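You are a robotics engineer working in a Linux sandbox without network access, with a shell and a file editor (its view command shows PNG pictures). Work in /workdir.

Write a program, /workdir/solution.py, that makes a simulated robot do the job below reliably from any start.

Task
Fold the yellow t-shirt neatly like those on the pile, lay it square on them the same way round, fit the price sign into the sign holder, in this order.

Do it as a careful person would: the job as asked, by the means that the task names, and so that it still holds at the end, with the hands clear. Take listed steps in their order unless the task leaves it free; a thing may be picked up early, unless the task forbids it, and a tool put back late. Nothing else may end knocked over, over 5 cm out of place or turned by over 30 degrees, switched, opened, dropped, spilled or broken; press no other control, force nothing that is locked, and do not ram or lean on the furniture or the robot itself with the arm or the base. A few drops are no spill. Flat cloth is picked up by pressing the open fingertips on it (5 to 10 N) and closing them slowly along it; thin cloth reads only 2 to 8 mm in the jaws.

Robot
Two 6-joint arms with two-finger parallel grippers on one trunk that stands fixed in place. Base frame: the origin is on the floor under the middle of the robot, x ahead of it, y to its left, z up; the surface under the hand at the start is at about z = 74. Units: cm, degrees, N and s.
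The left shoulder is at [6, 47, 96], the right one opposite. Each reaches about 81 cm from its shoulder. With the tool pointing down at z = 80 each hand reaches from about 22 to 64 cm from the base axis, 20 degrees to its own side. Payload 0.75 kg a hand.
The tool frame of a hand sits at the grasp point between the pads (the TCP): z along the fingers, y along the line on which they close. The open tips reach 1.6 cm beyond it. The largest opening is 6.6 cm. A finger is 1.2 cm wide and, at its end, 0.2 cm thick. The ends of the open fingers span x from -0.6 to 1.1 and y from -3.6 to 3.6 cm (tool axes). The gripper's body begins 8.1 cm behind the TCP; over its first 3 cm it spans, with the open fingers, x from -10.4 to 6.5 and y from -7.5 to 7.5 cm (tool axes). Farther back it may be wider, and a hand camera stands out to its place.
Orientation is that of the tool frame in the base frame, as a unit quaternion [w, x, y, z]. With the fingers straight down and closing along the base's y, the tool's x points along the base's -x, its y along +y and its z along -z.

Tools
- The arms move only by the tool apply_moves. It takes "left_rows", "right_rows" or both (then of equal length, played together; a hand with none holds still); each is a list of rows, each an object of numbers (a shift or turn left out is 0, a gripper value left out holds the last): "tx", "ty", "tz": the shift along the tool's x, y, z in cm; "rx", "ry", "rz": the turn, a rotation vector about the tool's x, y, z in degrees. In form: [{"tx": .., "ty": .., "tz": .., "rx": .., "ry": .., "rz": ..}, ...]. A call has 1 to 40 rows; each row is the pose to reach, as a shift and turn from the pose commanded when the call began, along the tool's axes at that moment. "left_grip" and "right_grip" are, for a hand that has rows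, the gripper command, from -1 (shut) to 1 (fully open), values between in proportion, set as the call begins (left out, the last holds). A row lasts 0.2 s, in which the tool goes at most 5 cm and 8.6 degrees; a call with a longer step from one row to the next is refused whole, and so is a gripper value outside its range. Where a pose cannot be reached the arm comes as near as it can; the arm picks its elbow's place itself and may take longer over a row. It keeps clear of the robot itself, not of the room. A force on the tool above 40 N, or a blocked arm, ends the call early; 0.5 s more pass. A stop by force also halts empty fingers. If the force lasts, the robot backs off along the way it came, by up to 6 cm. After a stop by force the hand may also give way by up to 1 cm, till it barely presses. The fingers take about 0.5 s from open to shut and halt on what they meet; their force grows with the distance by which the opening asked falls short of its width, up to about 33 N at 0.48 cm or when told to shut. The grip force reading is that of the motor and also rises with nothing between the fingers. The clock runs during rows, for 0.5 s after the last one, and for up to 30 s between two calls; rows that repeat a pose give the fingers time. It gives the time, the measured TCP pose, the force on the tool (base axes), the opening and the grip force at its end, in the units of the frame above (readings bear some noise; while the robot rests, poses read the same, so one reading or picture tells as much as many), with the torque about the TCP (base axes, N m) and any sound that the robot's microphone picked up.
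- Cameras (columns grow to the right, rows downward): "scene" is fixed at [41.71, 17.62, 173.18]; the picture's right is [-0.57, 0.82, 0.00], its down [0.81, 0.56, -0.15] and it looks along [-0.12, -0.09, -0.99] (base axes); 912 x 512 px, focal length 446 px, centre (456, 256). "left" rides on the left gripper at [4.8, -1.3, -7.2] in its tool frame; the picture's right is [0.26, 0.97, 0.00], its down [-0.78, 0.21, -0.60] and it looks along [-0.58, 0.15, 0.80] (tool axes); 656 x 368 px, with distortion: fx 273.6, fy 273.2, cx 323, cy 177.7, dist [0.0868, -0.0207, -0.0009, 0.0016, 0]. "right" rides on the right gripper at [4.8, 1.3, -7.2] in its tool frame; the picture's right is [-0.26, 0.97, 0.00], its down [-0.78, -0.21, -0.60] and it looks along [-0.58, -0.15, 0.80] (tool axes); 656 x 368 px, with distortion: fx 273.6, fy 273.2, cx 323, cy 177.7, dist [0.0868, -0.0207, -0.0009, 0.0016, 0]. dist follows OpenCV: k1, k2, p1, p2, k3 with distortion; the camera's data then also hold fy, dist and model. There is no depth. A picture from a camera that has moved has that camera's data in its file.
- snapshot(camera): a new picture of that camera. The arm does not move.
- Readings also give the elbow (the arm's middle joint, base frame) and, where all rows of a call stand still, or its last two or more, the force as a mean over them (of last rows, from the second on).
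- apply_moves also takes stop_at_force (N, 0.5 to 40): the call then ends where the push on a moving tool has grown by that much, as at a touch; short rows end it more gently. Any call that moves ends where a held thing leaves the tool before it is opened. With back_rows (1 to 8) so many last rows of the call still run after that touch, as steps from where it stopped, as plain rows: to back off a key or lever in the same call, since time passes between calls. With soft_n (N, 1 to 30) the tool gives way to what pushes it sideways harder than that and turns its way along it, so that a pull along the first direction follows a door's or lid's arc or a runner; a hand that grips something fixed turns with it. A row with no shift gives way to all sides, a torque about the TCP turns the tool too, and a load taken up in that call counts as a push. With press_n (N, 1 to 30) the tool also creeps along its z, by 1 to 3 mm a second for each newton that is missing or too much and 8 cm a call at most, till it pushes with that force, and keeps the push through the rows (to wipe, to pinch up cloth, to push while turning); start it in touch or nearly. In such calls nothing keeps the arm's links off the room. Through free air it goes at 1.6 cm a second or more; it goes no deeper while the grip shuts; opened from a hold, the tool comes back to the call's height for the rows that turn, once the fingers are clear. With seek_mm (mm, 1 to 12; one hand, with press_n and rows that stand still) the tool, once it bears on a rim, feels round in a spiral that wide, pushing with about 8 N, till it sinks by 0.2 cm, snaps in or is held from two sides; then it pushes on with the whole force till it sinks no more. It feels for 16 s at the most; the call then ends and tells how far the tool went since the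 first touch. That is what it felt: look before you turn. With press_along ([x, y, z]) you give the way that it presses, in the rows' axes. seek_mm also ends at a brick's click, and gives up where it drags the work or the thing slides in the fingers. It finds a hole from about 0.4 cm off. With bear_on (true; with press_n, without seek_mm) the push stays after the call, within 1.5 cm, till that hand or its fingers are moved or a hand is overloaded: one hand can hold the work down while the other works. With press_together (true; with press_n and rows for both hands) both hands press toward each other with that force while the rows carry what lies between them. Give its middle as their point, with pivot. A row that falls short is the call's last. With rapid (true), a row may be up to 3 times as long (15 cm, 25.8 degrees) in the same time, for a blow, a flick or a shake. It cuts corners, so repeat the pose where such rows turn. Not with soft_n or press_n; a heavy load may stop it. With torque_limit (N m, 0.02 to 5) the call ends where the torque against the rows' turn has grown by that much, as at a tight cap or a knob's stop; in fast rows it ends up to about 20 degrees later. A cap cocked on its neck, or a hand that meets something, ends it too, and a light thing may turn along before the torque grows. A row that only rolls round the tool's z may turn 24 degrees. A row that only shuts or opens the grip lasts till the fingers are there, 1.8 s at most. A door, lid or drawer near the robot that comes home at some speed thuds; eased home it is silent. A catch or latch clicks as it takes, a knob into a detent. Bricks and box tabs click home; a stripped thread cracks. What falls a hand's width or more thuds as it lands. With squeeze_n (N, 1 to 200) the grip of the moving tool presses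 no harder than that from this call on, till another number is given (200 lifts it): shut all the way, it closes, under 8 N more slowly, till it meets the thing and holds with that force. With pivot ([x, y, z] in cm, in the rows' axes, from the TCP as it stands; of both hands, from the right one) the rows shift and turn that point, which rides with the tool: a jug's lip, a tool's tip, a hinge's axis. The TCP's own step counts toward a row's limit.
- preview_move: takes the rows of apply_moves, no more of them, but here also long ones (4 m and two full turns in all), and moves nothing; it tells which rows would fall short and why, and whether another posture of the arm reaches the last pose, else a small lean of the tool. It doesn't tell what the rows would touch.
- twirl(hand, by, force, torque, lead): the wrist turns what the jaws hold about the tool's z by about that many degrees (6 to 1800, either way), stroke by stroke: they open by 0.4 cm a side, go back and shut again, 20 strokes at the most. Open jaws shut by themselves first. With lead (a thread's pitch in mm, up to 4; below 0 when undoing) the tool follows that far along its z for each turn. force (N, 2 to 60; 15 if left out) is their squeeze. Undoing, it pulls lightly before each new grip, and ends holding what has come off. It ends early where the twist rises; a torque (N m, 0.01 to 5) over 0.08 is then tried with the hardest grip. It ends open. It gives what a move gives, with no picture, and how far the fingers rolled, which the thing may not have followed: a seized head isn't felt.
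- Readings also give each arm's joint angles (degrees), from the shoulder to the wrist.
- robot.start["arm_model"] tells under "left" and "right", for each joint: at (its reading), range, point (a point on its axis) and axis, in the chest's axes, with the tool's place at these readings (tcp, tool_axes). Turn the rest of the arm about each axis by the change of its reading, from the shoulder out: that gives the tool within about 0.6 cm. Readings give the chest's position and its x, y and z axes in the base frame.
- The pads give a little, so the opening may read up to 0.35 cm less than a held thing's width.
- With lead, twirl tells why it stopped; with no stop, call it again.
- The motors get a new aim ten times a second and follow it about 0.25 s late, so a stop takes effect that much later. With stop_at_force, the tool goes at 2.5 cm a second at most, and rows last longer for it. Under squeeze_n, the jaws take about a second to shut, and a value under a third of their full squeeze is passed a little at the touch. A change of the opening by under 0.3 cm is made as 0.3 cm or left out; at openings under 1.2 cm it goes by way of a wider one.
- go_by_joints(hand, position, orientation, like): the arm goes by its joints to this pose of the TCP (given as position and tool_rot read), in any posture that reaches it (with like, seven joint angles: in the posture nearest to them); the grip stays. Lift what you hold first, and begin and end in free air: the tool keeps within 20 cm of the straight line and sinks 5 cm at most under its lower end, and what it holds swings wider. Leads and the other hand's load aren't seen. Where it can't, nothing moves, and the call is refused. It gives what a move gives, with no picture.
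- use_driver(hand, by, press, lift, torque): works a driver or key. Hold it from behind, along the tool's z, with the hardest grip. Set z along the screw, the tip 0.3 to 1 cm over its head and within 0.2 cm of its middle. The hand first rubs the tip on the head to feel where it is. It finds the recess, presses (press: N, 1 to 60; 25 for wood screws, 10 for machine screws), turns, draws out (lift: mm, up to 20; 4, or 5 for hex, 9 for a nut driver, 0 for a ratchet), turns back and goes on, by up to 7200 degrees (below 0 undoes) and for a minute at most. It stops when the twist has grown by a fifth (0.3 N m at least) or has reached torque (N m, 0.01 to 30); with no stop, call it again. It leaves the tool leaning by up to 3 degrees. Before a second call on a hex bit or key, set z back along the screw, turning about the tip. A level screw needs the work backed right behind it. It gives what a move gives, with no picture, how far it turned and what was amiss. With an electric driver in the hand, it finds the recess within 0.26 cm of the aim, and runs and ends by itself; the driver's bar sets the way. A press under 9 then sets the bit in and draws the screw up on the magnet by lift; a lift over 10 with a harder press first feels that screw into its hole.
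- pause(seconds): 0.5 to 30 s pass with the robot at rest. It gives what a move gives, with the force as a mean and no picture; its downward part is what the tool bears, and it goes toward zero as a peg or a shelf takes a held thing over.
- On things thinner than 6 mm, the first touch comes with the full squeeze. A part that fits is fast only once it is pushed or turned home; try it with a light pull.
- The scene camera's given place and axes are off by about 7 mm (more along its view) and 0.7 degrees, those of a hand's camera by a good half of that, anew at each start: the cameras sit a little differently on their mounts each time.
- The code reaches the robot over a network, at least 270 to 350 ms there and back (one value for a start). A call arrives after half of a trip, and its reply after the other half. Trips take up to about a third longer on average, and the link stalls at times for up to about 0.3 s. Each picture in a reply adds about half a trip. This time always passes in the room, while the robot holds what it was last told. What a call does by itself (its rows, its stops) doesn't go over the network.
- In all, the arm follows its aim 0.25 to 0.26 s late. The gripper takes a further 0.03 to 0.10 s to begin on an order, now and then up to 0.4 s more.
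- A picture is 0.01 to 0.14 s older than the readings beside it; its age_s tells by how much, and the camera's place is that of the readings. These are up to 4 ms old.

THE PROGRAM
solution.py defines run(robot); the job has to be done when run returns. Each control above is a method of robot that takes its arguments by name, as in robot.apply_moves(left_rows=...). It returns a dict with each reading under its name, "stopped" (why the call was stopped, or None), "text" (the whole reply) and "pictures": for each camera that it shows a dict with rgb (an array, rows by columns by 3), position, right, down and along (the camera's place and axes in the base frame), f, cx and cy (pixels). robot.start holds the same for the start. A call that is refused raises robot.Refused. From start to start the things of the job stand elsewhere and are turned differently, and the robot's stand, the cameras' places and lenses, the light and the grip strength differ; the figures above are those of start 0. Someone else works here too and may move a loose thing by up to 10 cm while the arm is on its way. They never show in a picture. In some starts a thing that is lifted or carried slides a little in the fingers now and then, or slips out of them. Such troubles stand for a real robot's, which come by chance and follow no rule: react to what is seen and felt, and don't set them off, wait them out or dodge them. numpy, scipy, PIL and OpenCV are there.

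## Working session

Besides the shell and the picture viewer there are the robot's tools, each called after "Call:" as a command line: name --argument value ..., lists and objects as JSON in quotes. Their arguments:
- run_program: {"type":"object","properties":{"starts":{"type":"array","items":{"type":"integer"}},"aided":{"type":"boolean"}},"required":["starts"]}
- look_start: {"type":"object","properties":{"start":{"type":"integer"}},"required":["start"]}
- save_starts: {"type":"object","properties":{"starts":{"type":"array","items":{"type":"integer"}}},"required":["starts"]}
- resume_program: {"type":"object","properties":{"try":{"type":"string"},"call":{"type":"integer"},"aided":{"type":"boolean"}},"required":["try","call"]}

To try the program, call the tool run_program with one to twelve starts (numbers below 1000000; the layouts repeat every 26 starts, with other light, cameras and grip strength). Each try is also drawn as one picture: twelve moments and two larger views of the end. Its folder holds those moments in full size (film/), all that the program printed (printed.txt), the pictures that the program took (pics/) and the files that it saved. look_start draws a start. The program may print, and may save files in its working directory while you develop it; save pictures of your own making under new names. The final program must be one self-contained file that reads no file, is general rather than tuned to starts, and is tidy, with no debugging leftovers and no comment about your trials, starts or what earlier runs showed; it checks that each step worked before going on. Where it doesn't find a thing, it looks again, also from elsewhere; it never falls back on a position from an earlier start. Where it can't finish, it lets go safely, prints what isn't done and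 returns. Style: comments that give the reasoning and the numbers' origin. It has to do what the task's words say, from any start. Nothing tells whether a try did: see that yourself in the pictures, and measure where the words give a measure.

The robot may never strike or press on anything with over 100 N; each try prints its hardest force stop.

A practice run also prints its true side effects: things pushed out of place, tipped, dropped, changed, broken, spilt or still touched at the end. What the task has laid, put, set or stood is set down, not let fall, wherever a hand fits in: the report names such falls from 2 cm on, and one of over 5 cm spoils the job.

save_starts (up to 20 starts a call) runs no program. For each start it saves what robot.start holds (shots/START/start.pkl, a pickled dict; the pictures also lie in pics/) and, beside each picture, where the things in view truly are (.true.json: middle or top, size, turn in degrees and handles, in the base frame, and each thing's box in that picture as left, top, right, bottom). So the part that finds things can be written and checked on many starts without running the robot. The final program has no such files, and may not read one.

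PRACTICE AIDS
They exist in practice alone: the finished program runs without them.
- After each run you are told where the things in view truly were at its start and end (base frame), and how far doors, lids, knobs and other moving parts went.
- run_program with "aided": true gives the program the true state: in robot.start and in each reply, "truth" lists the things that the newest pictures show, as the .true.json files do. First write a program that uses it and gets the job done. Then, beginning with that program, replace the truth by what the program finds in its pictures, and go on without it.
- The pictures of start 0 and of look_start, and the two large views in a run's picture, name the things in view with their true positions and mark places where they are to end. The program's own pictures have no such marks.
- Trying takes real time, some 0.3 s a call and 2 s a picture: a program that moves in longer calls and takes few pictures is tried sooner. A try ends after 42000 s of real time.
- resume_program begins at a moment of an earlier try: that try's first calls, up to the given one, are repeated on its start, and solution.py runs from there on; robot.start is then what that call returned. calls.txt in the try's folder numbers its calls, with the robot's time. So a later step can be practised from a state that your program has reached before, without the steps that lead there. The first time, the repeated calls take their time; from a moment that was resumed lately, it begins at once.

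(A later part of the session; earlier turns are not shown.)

```bash
cd /workdir; cat src/p5.py
```

```text
# ---------------------------------------------------------------- the job

SIDES = {"left": 1, "right": -1}


class Grip(NamedTuple):
    """A pinch of cloth: where, the hand's heading, the jaws' opening, the shift for another try,
    the least tilt of the hand, its roll, which lowers the finger on its right, and how thick
    a good hold reads at least."""
    spot: np.ndarray
    heading: float
    jaws: float
    shift: np.ndarray
    tilt: float = 0.0
    roll: float = 0.0
    thick: float = HELD


class Job:
    def __init__(self, robot):
        self.robot, self.arms = robot, Arms(robot)
        self.camera_error = ()
        self.room = self.home = self.last_view = None
        self.heap_moved = False
        self.taken_at = {}          # for each hand that holds something, the pose it took it in

    # ------------------------------------------------------------ looking

    def picture(self, camera):
        return self.robot.snapshot(camera=camera)["pictures"][camera]

    def scene(self):
        return View(self.picture("scene"), *self.camera_error)

    def hand_view(self, hand):
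        picture = self.picture(hand)
        (read, read_turn), (true, true_turn) = self.arms.reading(hand), self.arms.pose(hand)
        turn, lens = true_turn * read_turn.inv(), np.array(picture["position"]) - read
        return View(picture, true + turn.apply(lens) - read - lens, turn)

    def views(self, *spots):
        """The scene with the hands out of it; then, if more is asked for, each spot from a hand."""
        self.arms.park()
        self.last_view = self.scene()
        yield self.last_view
        for spot in spots:
            hand = min(HANDS, key=lambda hand: distance(hand, spot))
            # The camera sees past the fingers best some 20 cm ahead of a hand held this high.
            out = way(bearing(hand, spot)) * max(distance(hand, spot) - 20, 24)
            self.arms.go(hand, radial(hand, at(SHOULDER[hand] + out, 112), 10), jaws=6.6, hold=2)
            view = self.hand_view(hand)
            self.arms.park()
            yield view

    def search(self, finder, *spots):
        return next((found for found in map(finder, self.views(*spots)) if found is not None), None)

    def find(self, what, finder, *spots):
        found = self.search(finder, *spots)
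        if found is None:
            raise Trouble(f"the {what} is not to be seen")
        return found

    def disturbed(self):
        """Whether there now is cloth where the last look showed bare table: someone has moved it."""
        bare = ndimage.binary_erosion(Chart.of(self.last_view, "table", TABLE) > 0.5, iterations=3)
        view = self.scene()
        # The darkest sides of the arms may take on any hue.
        area = np.sum(bare & (Chart.of(view, "cloth", TABLE) > 0.5) & (Chart.of(view, "light", TABLE) > -0.5)) * Chart.STEP ** 2
        log('DISTURBED', area)  #DEV
        return area > 12

    def calibrate(self):
        """Show the shut fingertips to the scene camera, to make arms and camera agree."""
        arms, picture = self.arms, self.picture("scene")
        empty, sightings = View(picture), []
        # Wrists bent down and up by turns, which tells the forearm's error from the waist's.
        for count, (z, dx, dy, least) in enumerate([(104, 8, 10, 30), (104, -4, 10, 30), (94, -4, 10, 85), (94, 8, 10, 85),
                                                    (98, 2, 14, 85), (108, 2, 7, 60)]):
            if count >= 4 and all(sum(seen[0] == hand for seen in sightings) >= 3 for hand in HANDS):
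                break
            axis = empty.axes[2]
            middle = np.clip(empty.position + axis * (z - empty.position[2]) / axis[2], (36, -6, z), (46, 12, z))
            poses = {}
            for hand, side in SIDES.items():
                point = middle + vec(dx, dy * side, 0)
                # Seen from less than 60 degrees off its length, the gripper hides its fingertips.
                tilts = [tilt for tilt in range(least, 90, 5)
                         if aim(bearing(hand, point), tilt).apply(UP) @ unit(point - empty.position) < 0.5]
                poses[hand] = leaned(hand, point, aim(bearing(hand, point), min(tilts, default=90)))
            arms.move({hand: [pose] for hand, pose in poses.items()}, dict.fromkeys(HANDS, 0), hold=2)
            view = self.scene()
            for hand in HANDS:
                point, turn = arms.reading(hand)
                tip = point + TIP * turn.apply(UP)
                offset = fingertip_offset(view, empty, tip, turn.apply(UP))
                if offset is not None:
                    sightings.append((hand, (point, turn), view.project(tip + offset)))
        self.camera_error, errors = fit_errors(picture, sightings)
        log('CAL', len(sightings), self.camera_error[0], self.camera_error[1].as_rotvec(degrees=True), *errors.values())  #DEV
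        for hand in HANDS:
            arms.set_errors(hand, errors[hand])

    def survey(self):
        """Find the holder, the sign and the pile, and map the table."""
        self.arms.park()
        self.calibrate()
        ahead = [vec(x, y, 0) for x in (40, 60) for y in (-15, 15)]
        holder = self.find("sign holder", find_holder, *ahead)
        sign = self.find("sign", lambda view: find_sign(view, holder), holder(-10), holder(-10, -12), holder(10))
        self.home = self.find("pile", find_pile, *ahead[::-1])
        self.room = Room(self.last_view, holder, sign, self.home)
        log('SURVEY', holder, sign, self.home, 'edge', self.room.edge)  #DEV

    def check_things(self):
        """Note where pile and sign are in the last view, in case someone has moved them."""
        room, view = self.room, self.last_view
        room.sign, pile = find_sign(view, room.holder) or room.sign, find_pile(view, room.pile)
        if pile and not pile.near(room.pile, 1.5, 8):
            log('PILE MOVED', room.pile, pile)  #DEV
            self.home = Place(self.home.origin + pile.origin - room.pile.origin,
                              self.home.heading + pile.heading - room.pile.heading)
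            room.pile = pile

    def hover(self, points):
        """Bring the hands over these points. False if things were moved since the last look."""
        self.arms.move({hand: [radial(hand, at(point, 93))] for hand, point in points.items()})
        return not self.disturbed()

    def look_again(self):
        next(self.views())
        self.check_things()

    # ------------------------------------------------------------ the pile

    def drag(self, hand, start, shift, turn, jaws):
        """Press the open fingertips on something and draw it along by friction, turning it."""
        arms, heading = self.arms, bearing(hand, start + shift / 2)
        shift = shift + 0.6 * unit(shift)         # the soft arm ends about that short
        steps = [(start + shift * share, heading + turn * (share - 0.5)) for share in np.linspace(0, 1, 7)]
        tilt = next((tilt for tilt in range(10, 47, 3) if all(posture(hand, *touching(*step, tilt))[0] > 1 for step in steps)), 47)
        poses = [touching(*step, tilt) for step in steps]
        arms.touch_down({hand: poses[0]}, {hand: jaws})
        arms.press(hand, 8)
        off = arms.aimed[hand][0] - poses[0][0]
        arms.go(hand, *[(point + off, rotation) for point, rotation in poses[1:]], step=1, hold=1, **arms.pressing(hand, 8))
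        arms.lift([hand], 8)

    def bring_pile(self):
        """Draw the pile to where both hands reach it."""
        room = self.room
        for count in range(5):
            _, stroke = room.plan(self.home)
            log('PLAN', _, stroke)  #DEV
            if stroke is None:
                return
            if self.hover({stroke.hand: stroke.start}):
                self.drag(stroke.hand, at(stroke.start, PILE_TOP), stroke.shift, stroke.pile.heading - room.pile.heading, 6.6)
                room.pile = self.find("pile", lambda view: find_pile(view, stroke.pile), stroke.pile.origin)
                log('PILE want', stroke.pile, 'got', room.pile, room.lay_cost(room.pile.origin, room.pile.heading))  #DEV
                if room.lay_cost(room.pile.origin, room.pile.heading) < 2.5 + 1.5 * count and room.return_cost(self.home) < 10:
                    return
            else:
                self.look_again()
        # Stretched arms still lay the shirt well up to a cost of about 20.
        if room.lay_cost(room.pile.origin, room.pile.heading) > 25:
            raise Trouble("the pile does not come within reach")

    def push_pile(self):
        """Push the pile homeward by its lowest shirt; pressing on top would only shift the new one."""
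        arms, room = self.arms, self.room
        if self.home.near(room.pile, *MAY_STAY) or room.push_home(self.home) is None:
            return
        rim = room.pile.to_base(Likeness.POINTS)
        stack = self.find("pile", lambda view: Likeness(view, room.pile) if view.sees(rim).mean() > 0.55 else None, room.pile.origin)
        for _ in range(8):
            stroke = None if self.home.near(room.pile, *MAY_STAY) else room.push_home(self.home)
            if stroke is None:
                break
            log('PUSH', stroke)  #DEV
            hand, along = stroke.hand, unit(stroke.shift)
            length = np.linalg.norm(stroke.shift) + 0.5      # the soft arm ends about that short
            points = [at(stroke.start + along * s, TABLE + 1.3) for s in (*np.linspace(-RUN_UP, length, 5), length - 2.5)]
            poses = [touching(point, *level(hand, point, stroke.heading, 25)) for point in points]
            if self.hover({hand: points[0]}):
                arms.go(hand, leaned(hand, poses[0][0] + UP * 9, poses[0][1]), jaws=0)
                arms.go(hand, (poses[0][0] + UP * 7 - at(arms.lag(hand), 0), poses[0][1]))
                arms.go(hand, (arms.aimed[hand][0] - UP * 7, poses[0][1]), step=2)
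                lag = arms.lag(hand)
                arms.go(hand, *[(point - lag, turn) for point, turn in poses], step=1)
                arms.lift([hand], 10)
            room.pile = self.find("pile", lambda view: stack.find(view, stroke.pile), stroke.pile.origin)
            log('PILE want', stroke.pile, 'got', room.pile, 'home', self.home)  #DEV

    def return_pile(self):
        self.push_pile()
        if not self.home.near(self.room.pile, 4.5, 28):
            raise Trouble("the pile cannot be pushed home")

    # ------------------------------------------------------------ the shirt

    def find_shirt(self):
        """The points that the loose shirt covers, from a view that shows all of it."""
        def whole(view):
            cloth = loose_cloth(view, self.room.pile)
            return cloth if cloth is not None and whole_in_view(view, cloth) else None

        self.look_again()
        part = loose_cloth(self.last_view, self.room.pile)
        if part is not None and whole_in_view(self.last_view, part):
            return part
        spots = [] if part is None else [part.mean(0)]
        return self.find("shirt", whole, *spots, vec(52, 35, 0), vec(42, 22, 0), vec(60, 20, 0))

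    def slide_heap(self, middle, spots, goal):
        """Slide the heap by its top till the right sleeve's spot is at the goal, the other left of it."""
        arms = self.arms
        turn = Rot.from_euler("z", wrap(80 - heading_of(spots["left"] - spots["right"])), degrees=True)
        point, lean = radial("left", at(middle, TABLE + 2.6))
        arms.go("left", (point + UP * 6, lean), (point, lean), jaws=6.6, step=3)
        arms.set_jaws({"left": 0})
        end = leaned("left", at(goal + turn.apply(middle - spots["right"]), TABLE + 3.5), turn * aim(bearing("left", point)))
        for _ in range(3):                        # the loose folds give, which the robot reports as a loss
            if arms.go("left", end, step=3):
                break
        arms.set_jaws({"left": 4.3})
        arms.lift(["left"], 14)

    def tow(self, spot, goal):
        """Draw a sleeve's end over the table with the left hand."""
        self.pinch({"left": Grip(spot, bearing("left", spot), 4, -1.2 * way(bearing("left", spot)))})
        turn = self.arms.aimed["left"][1]
        self.carry({"left": [leaned("left", at(point, TABLE + 3.5), turn) for point in (spot, goal)]}, step=2)
        self.release(["left"], 3)

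    def place_heap(self, pile):
        """Get the heap clear of a pile at that place, and both sleeves' ends within reach. Gives these."""
        for count in range(5):
            cloth = self.find_shirt()
            # As first found, the right cuff stands open, and its top seems to stick out farthest.
            room, (right, left) = self.room.with_things(pile=pile), sleeve_ends(cloth, 0 if self.heap_moved else -25)
            # A fold of the heap lies on the left sleeve, from 2 cm behind its end on.
            ends = Place(left, heading_of(left - right) - 90)
            spots = {"right": right + 1.5 * ends.left, "left": ends(0.5, -1.2)}
            spare, goal = min(room.pinch_room(hand, spot) for hand, spot in spots.items()), room.heap_place()
            miss = np.linalg.norm(spots["right"] - goal)
            log('HEAP', len(cloth) / 16, cloth.mean(0), *spots.values(), spare, room.to_pile(cloth).min(), goal)  #DEV
            spots = self.cheat(spots, cloth)  #DEV
            if (spare > -0.7 * count and room.to_pile(cloth).min() > -count) or miss < 2:
                return spots
            if self.heap_moved and room.pinch_room("left", spots["right"]) > -2 and miss < 16:
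                if self.hover({"left": spots["right"]}):
                    self.tow(spots["right"], goal)
            elif self.hover({"left": cloth.mean(0)}):
                self.slide_heap(cloth.mean(0), spots, goal)
                self.heap_moved = True
        raise Trouble("the shirt's sleeves do not come within reach")

    def pinch(self, grips):
        """Press the open fingertips on the cloth and shut them along it, hand after hand.
        Gives the headings that the hands came to have."""
        arms, headings = self.arms, {}
        for count in range(4):
            poses = {}
            for hand, grip in grips.items():
                spot = at(grip.spot, self.room.height(grip.spot) + 0.3)
                headings[hand], tilt = level(hand, spot, grip.heading, grip.tilt)
                poses[hand] = swung(touching(spot, headings[hand], tilt), spot, way(headings[hand]), grip.roll)
            arms.touch_down(poses, {hand: grip.jaws for hand, grip in grips.items()})
            for hand in grips:
                arms.press(hand, 6)
                arms.set_jaws({hand: 1.3}, **arms.pressing(hand, 6))
                self.shut_on_cloth(hand)
            self.taken_at.update(poses)
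            # After a miss the fingers try again close by, opened wider. In the end a thin hold has to do.
            grips = {hand: grip._replace(spot=grip.spot + grip.shift, jaws=min(grip.jaws + 0.7, 6.6))
                     for hand, grip in grips.items() if arms.opening(hand) < (grip.thick if count < 2 else HELD)}
< truncated lines 280-297 >
..., out)  #DEV

    def check_hold(self, hands=HANDS):
        if any(self.arms.opening(hand) < HELD for hand in hands):
            raise Slip("the shirt slipped from the fingers")

    def carry(self, routes, **options):
        """Move the hands with the cloth in them."""
        self.arms.move(routes, stops=1, **options)
        self.check_hold(routes)
        # The soft arms trail by up to 5 cm.
        if any(np.linalg.norm(self.arms.pose(hand)[0] - poses[-1][0]) > 7 for hand, poses in routes.items()):
            raise Trouble("the arms do not get through with the shirt")

    def lead(self, stages, pose):
        """Carry cloth through stages, each a point for each hand's fingertips. What a hand misses
        at one stage is made up for at the next, so that both keep level with each other."""
        arms, extra = self.arms, dict.fromkeys(HANDS, 0)
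        for stage in stages:
            self.carry({hand: [pose(hand, point + extra[hand])] for hand, point in stage.items()}, step=2.5)
            extra = {hand: np.clip(extra[hand] + point - arms.tip(hand), -3.5, 3.5) for hand, point in stage.items()}
            log('   miss', *[arms.tip(hand) - point for hand, point in stage.items()])  #DEV
            self.peek()  #DEV

    def release(self, hands, jaws):
        self.arms.set_jaws(dict.fromkeys(hands, jaws))
        self.arms.lift(hands, 9, step=3)
        self.taken_at.clear()

    def leave_fold(self, outward):
        """Let go of a fold so that the open fingers stroke it flat as they leave it."""
        arms = self.arms
        arms.set_jaws(dict.fromkeys(HANDS, 2.5))
        arms.move({hand: [(point + 3.5 * outward + 0.9 * UP, turn)] for hand, (point, turn) in arms.aimed.items()}, step=1.5)
        self.release(HANDS, 2.5)

    def let_go(self):
        """Put whatever is held back where it was taken, and clear the hands."""
        arms = self.arms
        held = {hand: pose for hand, pose in self.taken_at.items()
                if arms.opening(hand) > HELD and arms.reply[hand + "_grip_force"] > 2}
        if held:
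            arms.move({hand: [leaned(hand, at(point, max(arms.pose(hand)[0][2], point[2] + 5)), turn)]
                       for hand, (point, turn) in held.items()}, step=3)
            arms.move({hand: [(point + UP, turn)] for hand, (point, turn) in held.items()}, step=2, stop_at_force=15)
            self.release(list(held), 6.6)
        arms.park()

    def lift_heap(self):
        """Take the heap by both sleeves' ends, and draw them out of it."""
        for _ in range(4):
            spots = self.place_heap(self.room.pile)
            if self.hover(spots):
                break
        across = unit(spots["left"] - spots["right"])
        self.pinch({hand: Grip(spots[hand], heading_of(across), 4, -0.7 * side * across) for hand, side in SIDES.items()})
        # The heap's bulk lies on the shoulders, and would wrap round them if they were lifted
        # straight up. Drawn ahead, low and taut, they come out from under it. The right hand has
        # to clear the pile.
        line = Place(spots["left"], -12)
        span = np.linalg.norm(spots["left"] - spots["right"])
        self.carry({"left": [carrying("left", line(ahead, 0, z), 15) for ahead, z in ((1, 79), (8, 82), (18, 88), (18, 96))],
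                    "right": [carrying("right", line(ahead, -width, z), 15)
                              for ahead, width, z in ((1, span, 87), (8, span / 2 + 18, 89), (18, 42, 91), (18, 43, 96))]}, step=3)

    def lift_sleeves(self, hem):
        """Take the shirt up again by its sleeves, where they were laid. Gives half the hands' span."""
        room, spots = self.room, {}
        for hand, side in SIDES.items():
            sleeve = hem.to_base(combinations(np.arange(23, 35, 0.5), SPREAD_FROM[1] + side * np.arange(14, SLEEVE - 0.5, 0.5), [TABLE]))

            def end(view):
                # Well within the cloth, as far out as there is room for a pinch, and near the hands' line.
                solid = np.all([view.sample("cloth", sleeve + way(heading)) > 0.5 for heading in range(0, 360, 60)], 0)
                points = sleeve[solid & (room.pinch_room(hand, sleeve) > -2)]
                own = hem.to_own(points)
                return points[(side * own[:, 1] - 0.2 * np.abs(own[:, 0] - 28.5)).argmax()] if len(points) > 8 else None

            spots[hand] = self.find(f"shirt's {hand} sleeve", end, sleeve.mean(0))
        log('SLEEVES', *[hem.to_own(spot) for spot in spots.values()])  #DEV
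        self.hover(spots)
        self.pinch({hand: Grip(spots[hand], hem.heading + 90, 4, -0.7 * side * hem.left) for hand, side in SIDES.items()})
        self.carry({hand: [carrying(hand, at(spot, 96), 15)] for hand, spot in spots.items()}, step=3)
        return np.linalg.norm(spots["left"] - spots["right"]) / 2

    def shake_out(self, hem, half_span):
        """Shake the shirt out as it hangs by its sleeves, and lay it down face up, its hem there."""
        arms, room, middle = self.arms, self.room, Place(hem(*SPREAD_FROM), hem.heading)

        def routes(*path):
            points = {hand: [middle(ahead, half_span * side, z) for ahead, z in path] for hand, side in SIDES.items()}
            return {hand: [carrying(hand, at(point, max(point[2], room.height(point, 3) + 4)), 15) for point in points[hand]]
                    for hand in HANDS}

        self.carry(routes((12, 117)))
        arms.play(routes(*[(ahead, 117) for ahead in (16, 18, 14, 9, 6, 10, 15, 18, 14, 10, 7, 5, 4, 3)]), rapid=True)
        self.carry(routes((0, 115)), hold=5)
        # The hem hangs 26 to 33 cm under the hands. It has to land early in either case, for cloth
        # that is still slack at the end falls back over the chest in a roll.
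        self.carry(routes((-3, 109), (-1.5, 106), (1.5, 99.5), (9, 94), (26, 83), (29.5, 80)), step=3)
        self.release(HANDS, 4)

    def over_seams(self, line):
        """Bring the hands over the side seams of the shirt that should lie at about that line.
        Gives the line as it is seen; None if the shirt doesn't lie flat."""
        for _ in range(5):
            line = self.search(lambda view: find_flat(view, line), line(-10))
            if line is None:
                break
            self.check_things()
            spots = {hand: line(0, SEAM * side) for hand, side in SIDES.items()}
            beyond = distance("right", spots["right"]) - 70
            if beyond > 2:
                shift = -line.left * (beyond + 1)
                if self.hover({"left": spots["right"]}):
                    self.tow(spots["right"], spots["right"] + shift)
                    line = Place(line.origin + shift, line.heading)
            elif self.hover(spots):
                return line
        return None

    def spread_and_double(self):
        """Spread the shirt out and double it. It is spread anew if it doesn't come to lie flat, and
        put back where it was taken if a hand loses it."""
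        hem = None
        for _ in range(6):
            try:
                if hem is None:
                    self.lift_heap()
                    _, place = self.room.flat_place()
                    log('FLAT PLAN', place)  #DEV
                    self.shake_out(place, SLEEVE)
                    hem = place
                line = self.over_seams(Place(hem(HALF), hem.heading))
                if line:
                    return self.double(line)
                self.shake_out(hem, self.lift_sleeves(hem))
            except Slip:
                log('SLIP')  #DEV
                self.let_go()
        raise Trouble("the shirt does not lie spread out")

    def double(self, line):
        """Lift the shirt by its side seams, at that line across it, and lay it down doubled."""
        room = self.room
        # The left hand creeps ahead by 0.5 cm as it presses. Front and back together read 0.24 cm or
        # more; if it holds the front alone, the back sags and draws the left side into a pleat.
        headings = self.pinch({"left": Grip(line(-0.5, SEAM + 0.3), line.heading + 90, 3.5, -0.3 * line.ahead, thick=0.225),
                               "right": Grip(line(0, 0.3 - SEAM), line.heading + 90, 3.5, 0.4 * line.left, thick=0.16)})
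        fold = Place(room.pile(*DOUBLED), room.pile.heading)
        log('DOUBLED PLAN', fold, room.pile)  #DEV

        def pose(hand, point, place=fold):
            # The hands turn with the shirt, lest they curl its sides.
            return carrying(hand, point, 35, headings[hand] + place.heading - line.heading - bearing(hand, point))

        def stages(place, *path):
            # The left side comes down beside the pile.
            return [{hand: place(along, SEAM * side + 0.3, PILE_TOP + z - 2.5 * (hand == "left")) for hand, side in SIDES.items()}
                    for along, z in path]

        # Both halves must hang free, although a rising arm trails by 5 cm.
        self.carry({hand: [pose(hand, stage[hand], line) for stage in stages(line, (3, 11), (6, 34))] for hand in HANDS}, step=3.5)
        self.carry({hand: [pose(hand, point)] for hand, point in stages(fold, (TRAIL, 32))[0].items()}, step=3.5, hold=3)
        self.lead(stages(fold, (TRAIL, 26), (TRAIL, 20), (TRAIL - 6, 16), (12, 9.5), (5.5, 4), (3, 2.3), (0.8, 1.8)), pose)
        self.leave_fold(-fold.ahead)
        return fold

    def has_hem(self, fold):
        """Raise the right hand in an arc about the left one. If it holds the hem as well as the
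        shoulder, that draws the hem's left corner in, and bare table shows where it lay."""
        arms = self.arms
        point, turn = arms.aimed["right"]
        corner = fold.to_base(combinations(np.arange(17, 25, 0.25), np.arange(9, 20, 0.25), [TABLE]))
        corner = corner[self.last_view.sample("cloth", corner) > 0.5]
        self.carry({"right": [leaned("right", point + UP * z - fold.ahead * back, turn) for z, back in ((5, 0.5), (10, 2))]}, step=2.5)
        bared = np.sum(self.scene().sample("table", corner) > 0.5) / 16
        log('HEM', len(corner) / 16, bared, arms.opening("right"), arms.pose("right")[0] - point)  #DEV
        # Where the corner is out of view, the thickness tells: the shoulder alone reads 0.33 at most.
        if bared > 3 if len(corner) > 400 else arms.opening("right") > 0.35:
            return True
        self.carry({"right": [(point + UP * z - fold.ahead * back, turn) for z, back in ((4, 0.5), (0.6, 0))]}, step=2)
        return False

    def take_crease(self, fold):
        """Pinch the doubled shirt at both ends of its right crease. Gives how far along the pile
        each hand has to set its pinch down, and the hands' headings."""
        arms, pile = self.arms, self.room.pile
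        for _ in range(4):
            fold = self.search(lambda view: find_doubled(view, fold), fold(11))
            if fold is None:
                raise Trouble("the shirt does not lie neatly doubled")
            neck = Place(fold(NECK), fold.heading)
            neck = find_collar(self.last_view, neck, PILE_TOP + 1.4) or neck
            # The left hand's fingers would slide off the pile's end.
            near = max(NEAR_PINCH, -9.7 - pile.to_own(fold.origin)[0])
            spots = {"right": neck(FAR_PINCH - NECK, -CREASE), "left": fold(near, -CREASE)}
            if self.hover(spots):
                break
        # The jaws close across the crease, which forms it. Fingers that both rest on the top sheets
        # leave the hem behind; so the right hand is turned and rolled till one bears on the hem.
        # The other one keeps 1 cm clear of the collar, which it would drag along.
        far = Grip(spots["right"], fold.heading + 33, 5.4, -1.2 * fold.ahead, 35, 6)
        headings = self.pinch({"right": far, "left": Grip(spots["left"], fold.heading - 15, 4, 1.2 * fold.ahead, 45)})
        spots = {hand: arms.tip(hand) for hand in HANDS}
        log('HELD AT', *[fold.to_own(self.arms.tip(hand)) for hand in HANDS], *[pile.to_own(self.arms.tip(hand)) for hand in HANDS], headings)  #DEV
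        for ahead, left in ((0.5, -0.5), (-0.9, -1), (1.2, -0.8)):
            if self.has_hem(fold):
                break
            arms.set_jaws({"right": far.jaws})
            headings.update(self.pinch({"right": far._replace(spot=far.spot + ahead * fold.ahead + left * fold.left)}))
            spots["right"] = arms.tip("right")
        short = np.clip(DOUBLED[0] - pile.to_own(fold.origin)[0], -1.5, 1.5)
        return {hand: pile.to_own(spot)[0] + 0.8 * short for hand, spot in spots.items()}, headings

    def lay(self, along, headings):
        """Hang the doubled shirt from its right crease and lay it on the pile in a Z."""
        pile = self.room.pile

        def pose(hand, point):
            # A hand that twisted would pleat the cloth. Both lean away from each other.
            toward, tilt = (-45, 50) if hand == "left" else (-5, 35)
            lean = Rot.from_rotvec(way(headings[hand] + toward - 90) * tilt, degrees=True)
            return leaned(hand, carrying(hand, point)[0], lean * aim(headings[hand]))

        def stages(*path):
            # The fold's end hangs lower and farther right than the collar's. The left hand makes up
            # for that, which swings the lower edge toward it; so both hands keep ahead while high.
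            extra = {"left": vec(1.6, 0.6, 1.0), "right": vec(1.6, 0, 0)}
            return [{hand: pile(*vec(along[hand], left, PILE_TOP + z) + extra[hand] * ramp(z, 2, 10.8)) for hand in HANDS}
                    for left, z in path]

        self.carry({hand: [pose(hand, at(self.arms.tip(hand), PILE_TOP + 13))] for hand in HANDS}, step=2.5, hold=1)
        self.carry({hand: [pose(hand, stage[hand]) for stage in stages((-1, 25), (-6.5, 38))] for hand in HANDS}, step=3.5, hold=2)
        # The left sleeve and flap go down leftward, and are drawn on a little, which smooths them.
        self.lead(stages((-6.5, 33), (-6.5, 27.5), (-1.5, 22.2), (3, 17.3), (7, 17.3), (11, 17.3), (10.6, 13.2))
                  # The front goes back over them, while the right flap trails under it.
                  + stages((8, 12.3), (4, 10), (-3, 5), (-5.9, 2.9), (-5.9, 2.9)), pose)
        self.leave_fold(-pile.left)

    def fold_shirt(self):
        room = self.room
        cost, stroke = room.plan(self.home)
        if room.with_things(sign=room.sign_aside()).plan(self.home)[0] < cost - 4:
            self.stand_sign(room.sign_aside(), self.pick_sign()[1])
            cost, stroke = room.plan(self.home)
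        if stroke:
            self.place_heap(stroke.pile)
        self.bring_pile()
        self.lay(*self.take_crease(self.spread_and_double()))
        state(self, 'laid', room.pile)  #DEV
        self.inspect()  #DEV
        if not self.search(lambda view: packet_is_neat(view, room.pile) or None, room.pile.origin):
            raise Trouble("the shirt does not lie neatly folded and square on the pile")
```

```bash
cd /workdir; cat dev/e32.py dev/s44.py src/dev.py mk.sh final.sh
```

```text
Job.inspect=lambda s:None
Job.peek=lambda s:None
# deep, pitch, roll, start(ahead,left), press, strokes
V=[(2.2,10,7,(0.3,-0.6),4,[(0.3,0.7,1),(-0.4,0.3,1),(0.2,0,0)]),
   (2.9,10,7,(0.3,-0.6),4,[(0.3,0.7,1),(-0.4,0.3,1),(0.2,0,0)]),
   (2.9,10,7,(0.3,-0.6),1.5,[(0.3,0.7,1),(-0.4,0.3,1),(0.2,0,0)]),
   (2.9,10,14,(0.4,-0.4),2,[(-0.3,-0.3,1),(-0.3,0.7,1),(0.2,0,0)]),
   (2.9,6,10,(0.4,-0.5),2,[(-0.3,0.7,1),(0.1,0,0)]),
   (2.9,0,0,(0,0),6,None)]
def true_sign(s,tag):
    s.picture('right'); t=TRUTH['price sign'][0]; H=s.H
    log('TS',tag,H.to_own(np.array(t['centre'])),t['yaw'],t['tilt'])
def insert(s,slot,grip,v):
    arms=s.arms; _,pitch,roll,start,press,strokes=v
    def pose(ahead,left,z,lean):
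        lean=Rot.from_rotvec(-lean*(pitch*slot.left+roll*slot.ahead),degrees=True)
        return s.sign_pose(Place(slot(ahead,left),slot.heading),z,grip,lean)
    def foot(tag):
        p,t=arms.pose('right'); log('FT',tag,slot.to_own(p+t.apply(grip[0])))
    low=2.5*np.sin(np.radians(pitch))+0.6*np.sin(np.radians(roll))
    arms.go('right',pose(*start,HOLDER_TOP+4,1),step=3)
    arms.creep('right',pose(*start,HOLDER_TOP+low,1),(2,1.1,0.5))
    foot('over'); true_sign(s,'over')
    if strokes is None:
        arms.play({'right':[arms.aimed['right']]*8},seek_mm=6,**arms.pressing('right',press)); foot('seek')
    else:
        arms.play({'right':[arms.aimed['right']]*8},**arms.pressing('right',press)); foot('down')
        for ahead,left,lean in strokes:
            point,turn=pose(ahead,left,0,lean)
            arms.go('right',(at(point,arms.aimed['right'][0][2]),turn),step=0.2,hold=4,**arms.pressing('right',press)); foot('s')
        arms.play({'right':[arms.aimed['right']]*5},**arms.pressing('right',6)); foot('end')
    arms.play({'right':[arms.aimed['right']]*8},soft_n=1)
    true_sign(s,'end')
def main(robot):
    s=Job(robot); s.survey(); room=s.room; arms=s.arms
    h=[v for k,v in TRUTH.items() if 'holder' in k][0][0]; log(h); s.H=Place(np.array(h.get('centre') or h.get('top')),90)
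    seed=int(abs(s.home.origin[0]*1000)); rng=np.random.default_rng(seed)
    for k in range(18):
        n=(seed+k)%len(V); Job.DEEP=V[n][0]; bias=rng.uniform(-1,1,2)*(0.45,0.45)
        try:
            slot=fit_closely(s.close_view(room.holder),room.holder,HOLDER_LOOK)[0] or room.holder
            sign,grip=s.pick_sign()
            if k==0: home=sign
            log('TRIAL',k,n,bias)
            insert(s,Place(slot(*bias),slot.heading),grip,V[n])
            s.raise_sign(); true_sign(s,'out')
            arms.go('right',s.sign_pose(home,HOLDER_TOP+4,grip),step=3)
            if s.holds_sign(): s.set_down(s.sign_pose(home,TABLE,grip)); room.sign=home
            else: log('LOST'); s.release(['right'],6.6); s.find_sign_again()
        except Trouble as e:
            log('TROUBLE',e); s.let_go(); break
import glob,re,sys,numpy as np,collections
def nums(s): return [float(x) for x in re.findall(r'-?\d+\.?\d*',s)]
A=collections.defaultdict(list); S=collections.defaultdict(list)
for f in sorted(glob.glob(f'runs/{sys.argv[1]}_*/log.txt')):
    T=open(f).read(); st=f[14:-8]
    print(st,'lost',T.count('LOST'),'standup',T.count('STAND UP'),'trouble',T.count('TROUBLE'),'thud',T.count('thud'),'trials',T.count('TRIAL'),end=' ')
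    for blk in T.split('TRIAL')[1:]:
        L=blk.split('\n'); k,n,ba,bl=nums(L[0]); g=lambda p:[nums(l) for l in L if l.startswith(p)]
        if not g('TS out'): continue
        o,e,u=g('TS over')[0],g('TS end')[0],g('TS out')[0]; ft=g('FT')
        ok=e[2]<77.45 and abs(e[0])<0.6 and abs(e[1])<0.7
        A[int(n)].append((ok,st,k,ba,bl,o,e,u,ft)); S[st].append((n,o[0]-ft[0][0],o[1]-ft[0][1],o[2]-ft[0][2]-2.5,ft[-1][2] if ok else np.nan,ok))
    a=np.array(S[st]); lean={0:(10,7),1:(10,7),2:(10,7),3:(10,14),4:(6,10),5:(0,0)}
    a[:,1]+=[2.5*np.sin(np.radians(lean[n][0])) for n in a[:,0]]; a[:,2]-=[2.5*np.sin(np.radians(lean[n][1])) for n in a[:,0]]
    print('err',np.nanmean(a,0)[1:].round(2),'sd',np.nanstd(a,0)[1:5].round(2))
for n in sorted(A):
    print('V',n,sum(r[0] for r in A[n]),'/',len(A[n]),'tilt at end',np.mean([r[6][4] for r in A[n] if r[0]]).round(1),'out',np.max([r[7][4] for r in A[n]]))
    for r in A[n]:
        if not r[0]: print('    ',r[1],int(r[2]),'bias',r[3:5],'over',r[5],'end',r[6],'out',r[7][4],'z',[x[2] for x in r[8]])

import time, pickle, sys
_F=open('log.txt','w'); _T0=time.time(); _N=[0]
def log(*a): print(*[np.round(x,2) if isinstance(x,(np.ndarray,float)) else x for x in a],file=_F,flush=True)
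Place.__repr__=lambda s:'(%.1f %.1f h%.1f)'%(s.origin[0],s.origin[1],s.heading)
def _note(s,hands):
    L=s.reply; f=sys._getframe(1)
    while isinstance(f.f_locals.get('self'),Arms) and f.f_code.co_name not in('park',): f=f.f_back
    extra=[l[:150] for l in L['text'].split('\n') if l and not l.startswith(('clock','left_','right_','chest','stops so far')) and 'joints allow' not in l]
    log(f"[{_N[0]} {f.f_code.co_name} t={L['clock']} w={time.time()-_T0:.0f}]",' | '.join(f"{h[0]} {np.round(L[h+'_position'],1)} e{np.round(s.lag(h),1)} F{np.round(L[h+'_ft_force']).astype(int)} o{L[h+'_opening']} g{L[h+'_grip_force']} q{np.round(L[h+'_joint angles'][3:]).astype(int)}" for h in hands),extra or '')
Arms.note=_note
def balls(q): return np.array([(0,0,.8,q[0]),(0,0,-2,q[1]),(0,0,-5,q[2])]+[(0,y,-q[3],q[4]) for y in np.linspace(-q[5],q[5],5)]+[(-q[6],y,-q[7],q[8]) for y in(-1,1)]+[(-5,0,-11,q[9]),(q[10],0,-q[11],q[12])]+[(0,0,-z,q[13]) for z in(13,16,19,22)])
BS=[balls([.8,1.5,2.2,9.5,2,5.5,8.2,8.5,2.5,2,4.5,9,2,3.]),balls([0.8,1.2,2.1,8.4,1.5,5.1,8.4,11.,1.2,1.9,4.2,9.,1.7,4.9])]
def gap(a,b):
    return min((np.linalg.norm((a[0]+a[1].apply(B[:,:3]))[:,None]-(b[0]+b[1].apply(B[:,:3])),axis=-1)-B[:,3][:,None]-B[:,3]).min() for B in BS)
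_play=Arms.play
def play(self,rows,*a,**k):
    for h,p in rows.items():
        m=min(posture(h,*q)[0] for q in p)
        if m<0: log('   REACH',_N[0]+1,h,round(m,1))
    n=len(next(iter(rows.values()))); g=[gap(*[rows[h][i] if h in rows else self.aimed[h] for h in HANDS]) for i in range(0,n,2)]
    if min(g)<1: log('   GAP',_N[0]+1,round(min(g),1),int(np.argmin(g))*2,n)
    return _play(self,rows,*a,**k)
Arms.play=play
TRUTH={}
class Spy:
    def __init__(s,r): s.r=r; s.start=r.start; s.Refused=r.Refused; s.keep(r.start); s.saved=[]; s.last=r.start
    def keep(s,res):
        T={}
        for t in res.get('truth') or []: T.setdefault(t['name'],[]).append(t)
        TRUTH.update(T); return T
    def __getattr__(s,k):
        def f(**a):
            res=getattr(s.r,k)(**a); _N[0]+=1
            if 'left_position' in res: s.last=res
            if k=='snapshot':
                T=s.keep(res); s.saved.append({'n':_N[0],'camera':a['camera'],'truth':T,**{q:v for q,v in s.last.items() if q not in('pictures','truth','text')}}); pickle.dump(s.saved,open('snaps.pkl','wb'))
                log('  snap',_N[0],a['camera'],*([('own',t['own_corners'],t['neck'],t['top_z']) for t in T.get('yellow t-shirt',[])] if a['camera']=='scene' else [(t['centre'],t['yaw'],t['tilt']) for t in T.get('price sign',[])]),*[(t['centre'][:2],t['yaw']+90) for t in T.get('folded yellow t-shirt',[])])
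            return res
        return f
_run=run
def run(robot):
    try: main(Spy(robot))
    except Exception as e:
        import traceback; log(traceback.format_exc()); print('EXC',repr(e)[:200])
def cheat(self,spots,cloth):
    t=TRUTH.get('yellow t-shirt')
    if t:
        o=np.array(t[0]['own_corners'])*vec(1,1,0); log('TIPS %.1f %.1f'%(np.linalg.norm(spots['right']-o[2]),np.linalg.norm(spots['left']-o[3])))
    return spots
Job.cheat=cheat
def rel(P):
    t=TRUTH.get('yellow t-shirt')
    if not t: return
    t=t[0]; c=P.to_own(np.array(t['corners']))[:,:2]; c=c[np.argsort(np.arctan2(c[:,1],c[:,0]))]
    log('   REL',P.to_own(np.array(t['own_corners']+[t['neck']]))[:,:2].ravel().round(1).tolist(),c.ravel().round(1).tolist(),t['top_z'])
def state(j,tag,P=None):
    v=next(j.views()); log('STATE',tag,TRUTH.get('yellow t-shirt',[0])[0])
    if P: rel(P)
    return v
#!/bin/sh
cd /workdir; cat src/p1.py src/p2.py src/p3.py src/p4.py src/p5.py src/p6.py src/dev.py dev/$1.py > solution.py
#!/bin/sh
cd /workdir; cat src/p1.py src/p2.py src/p3.py src/p4.py src/p5.py src/p6.py | grep -v '#DEV' > ${1:-solution.py}
```

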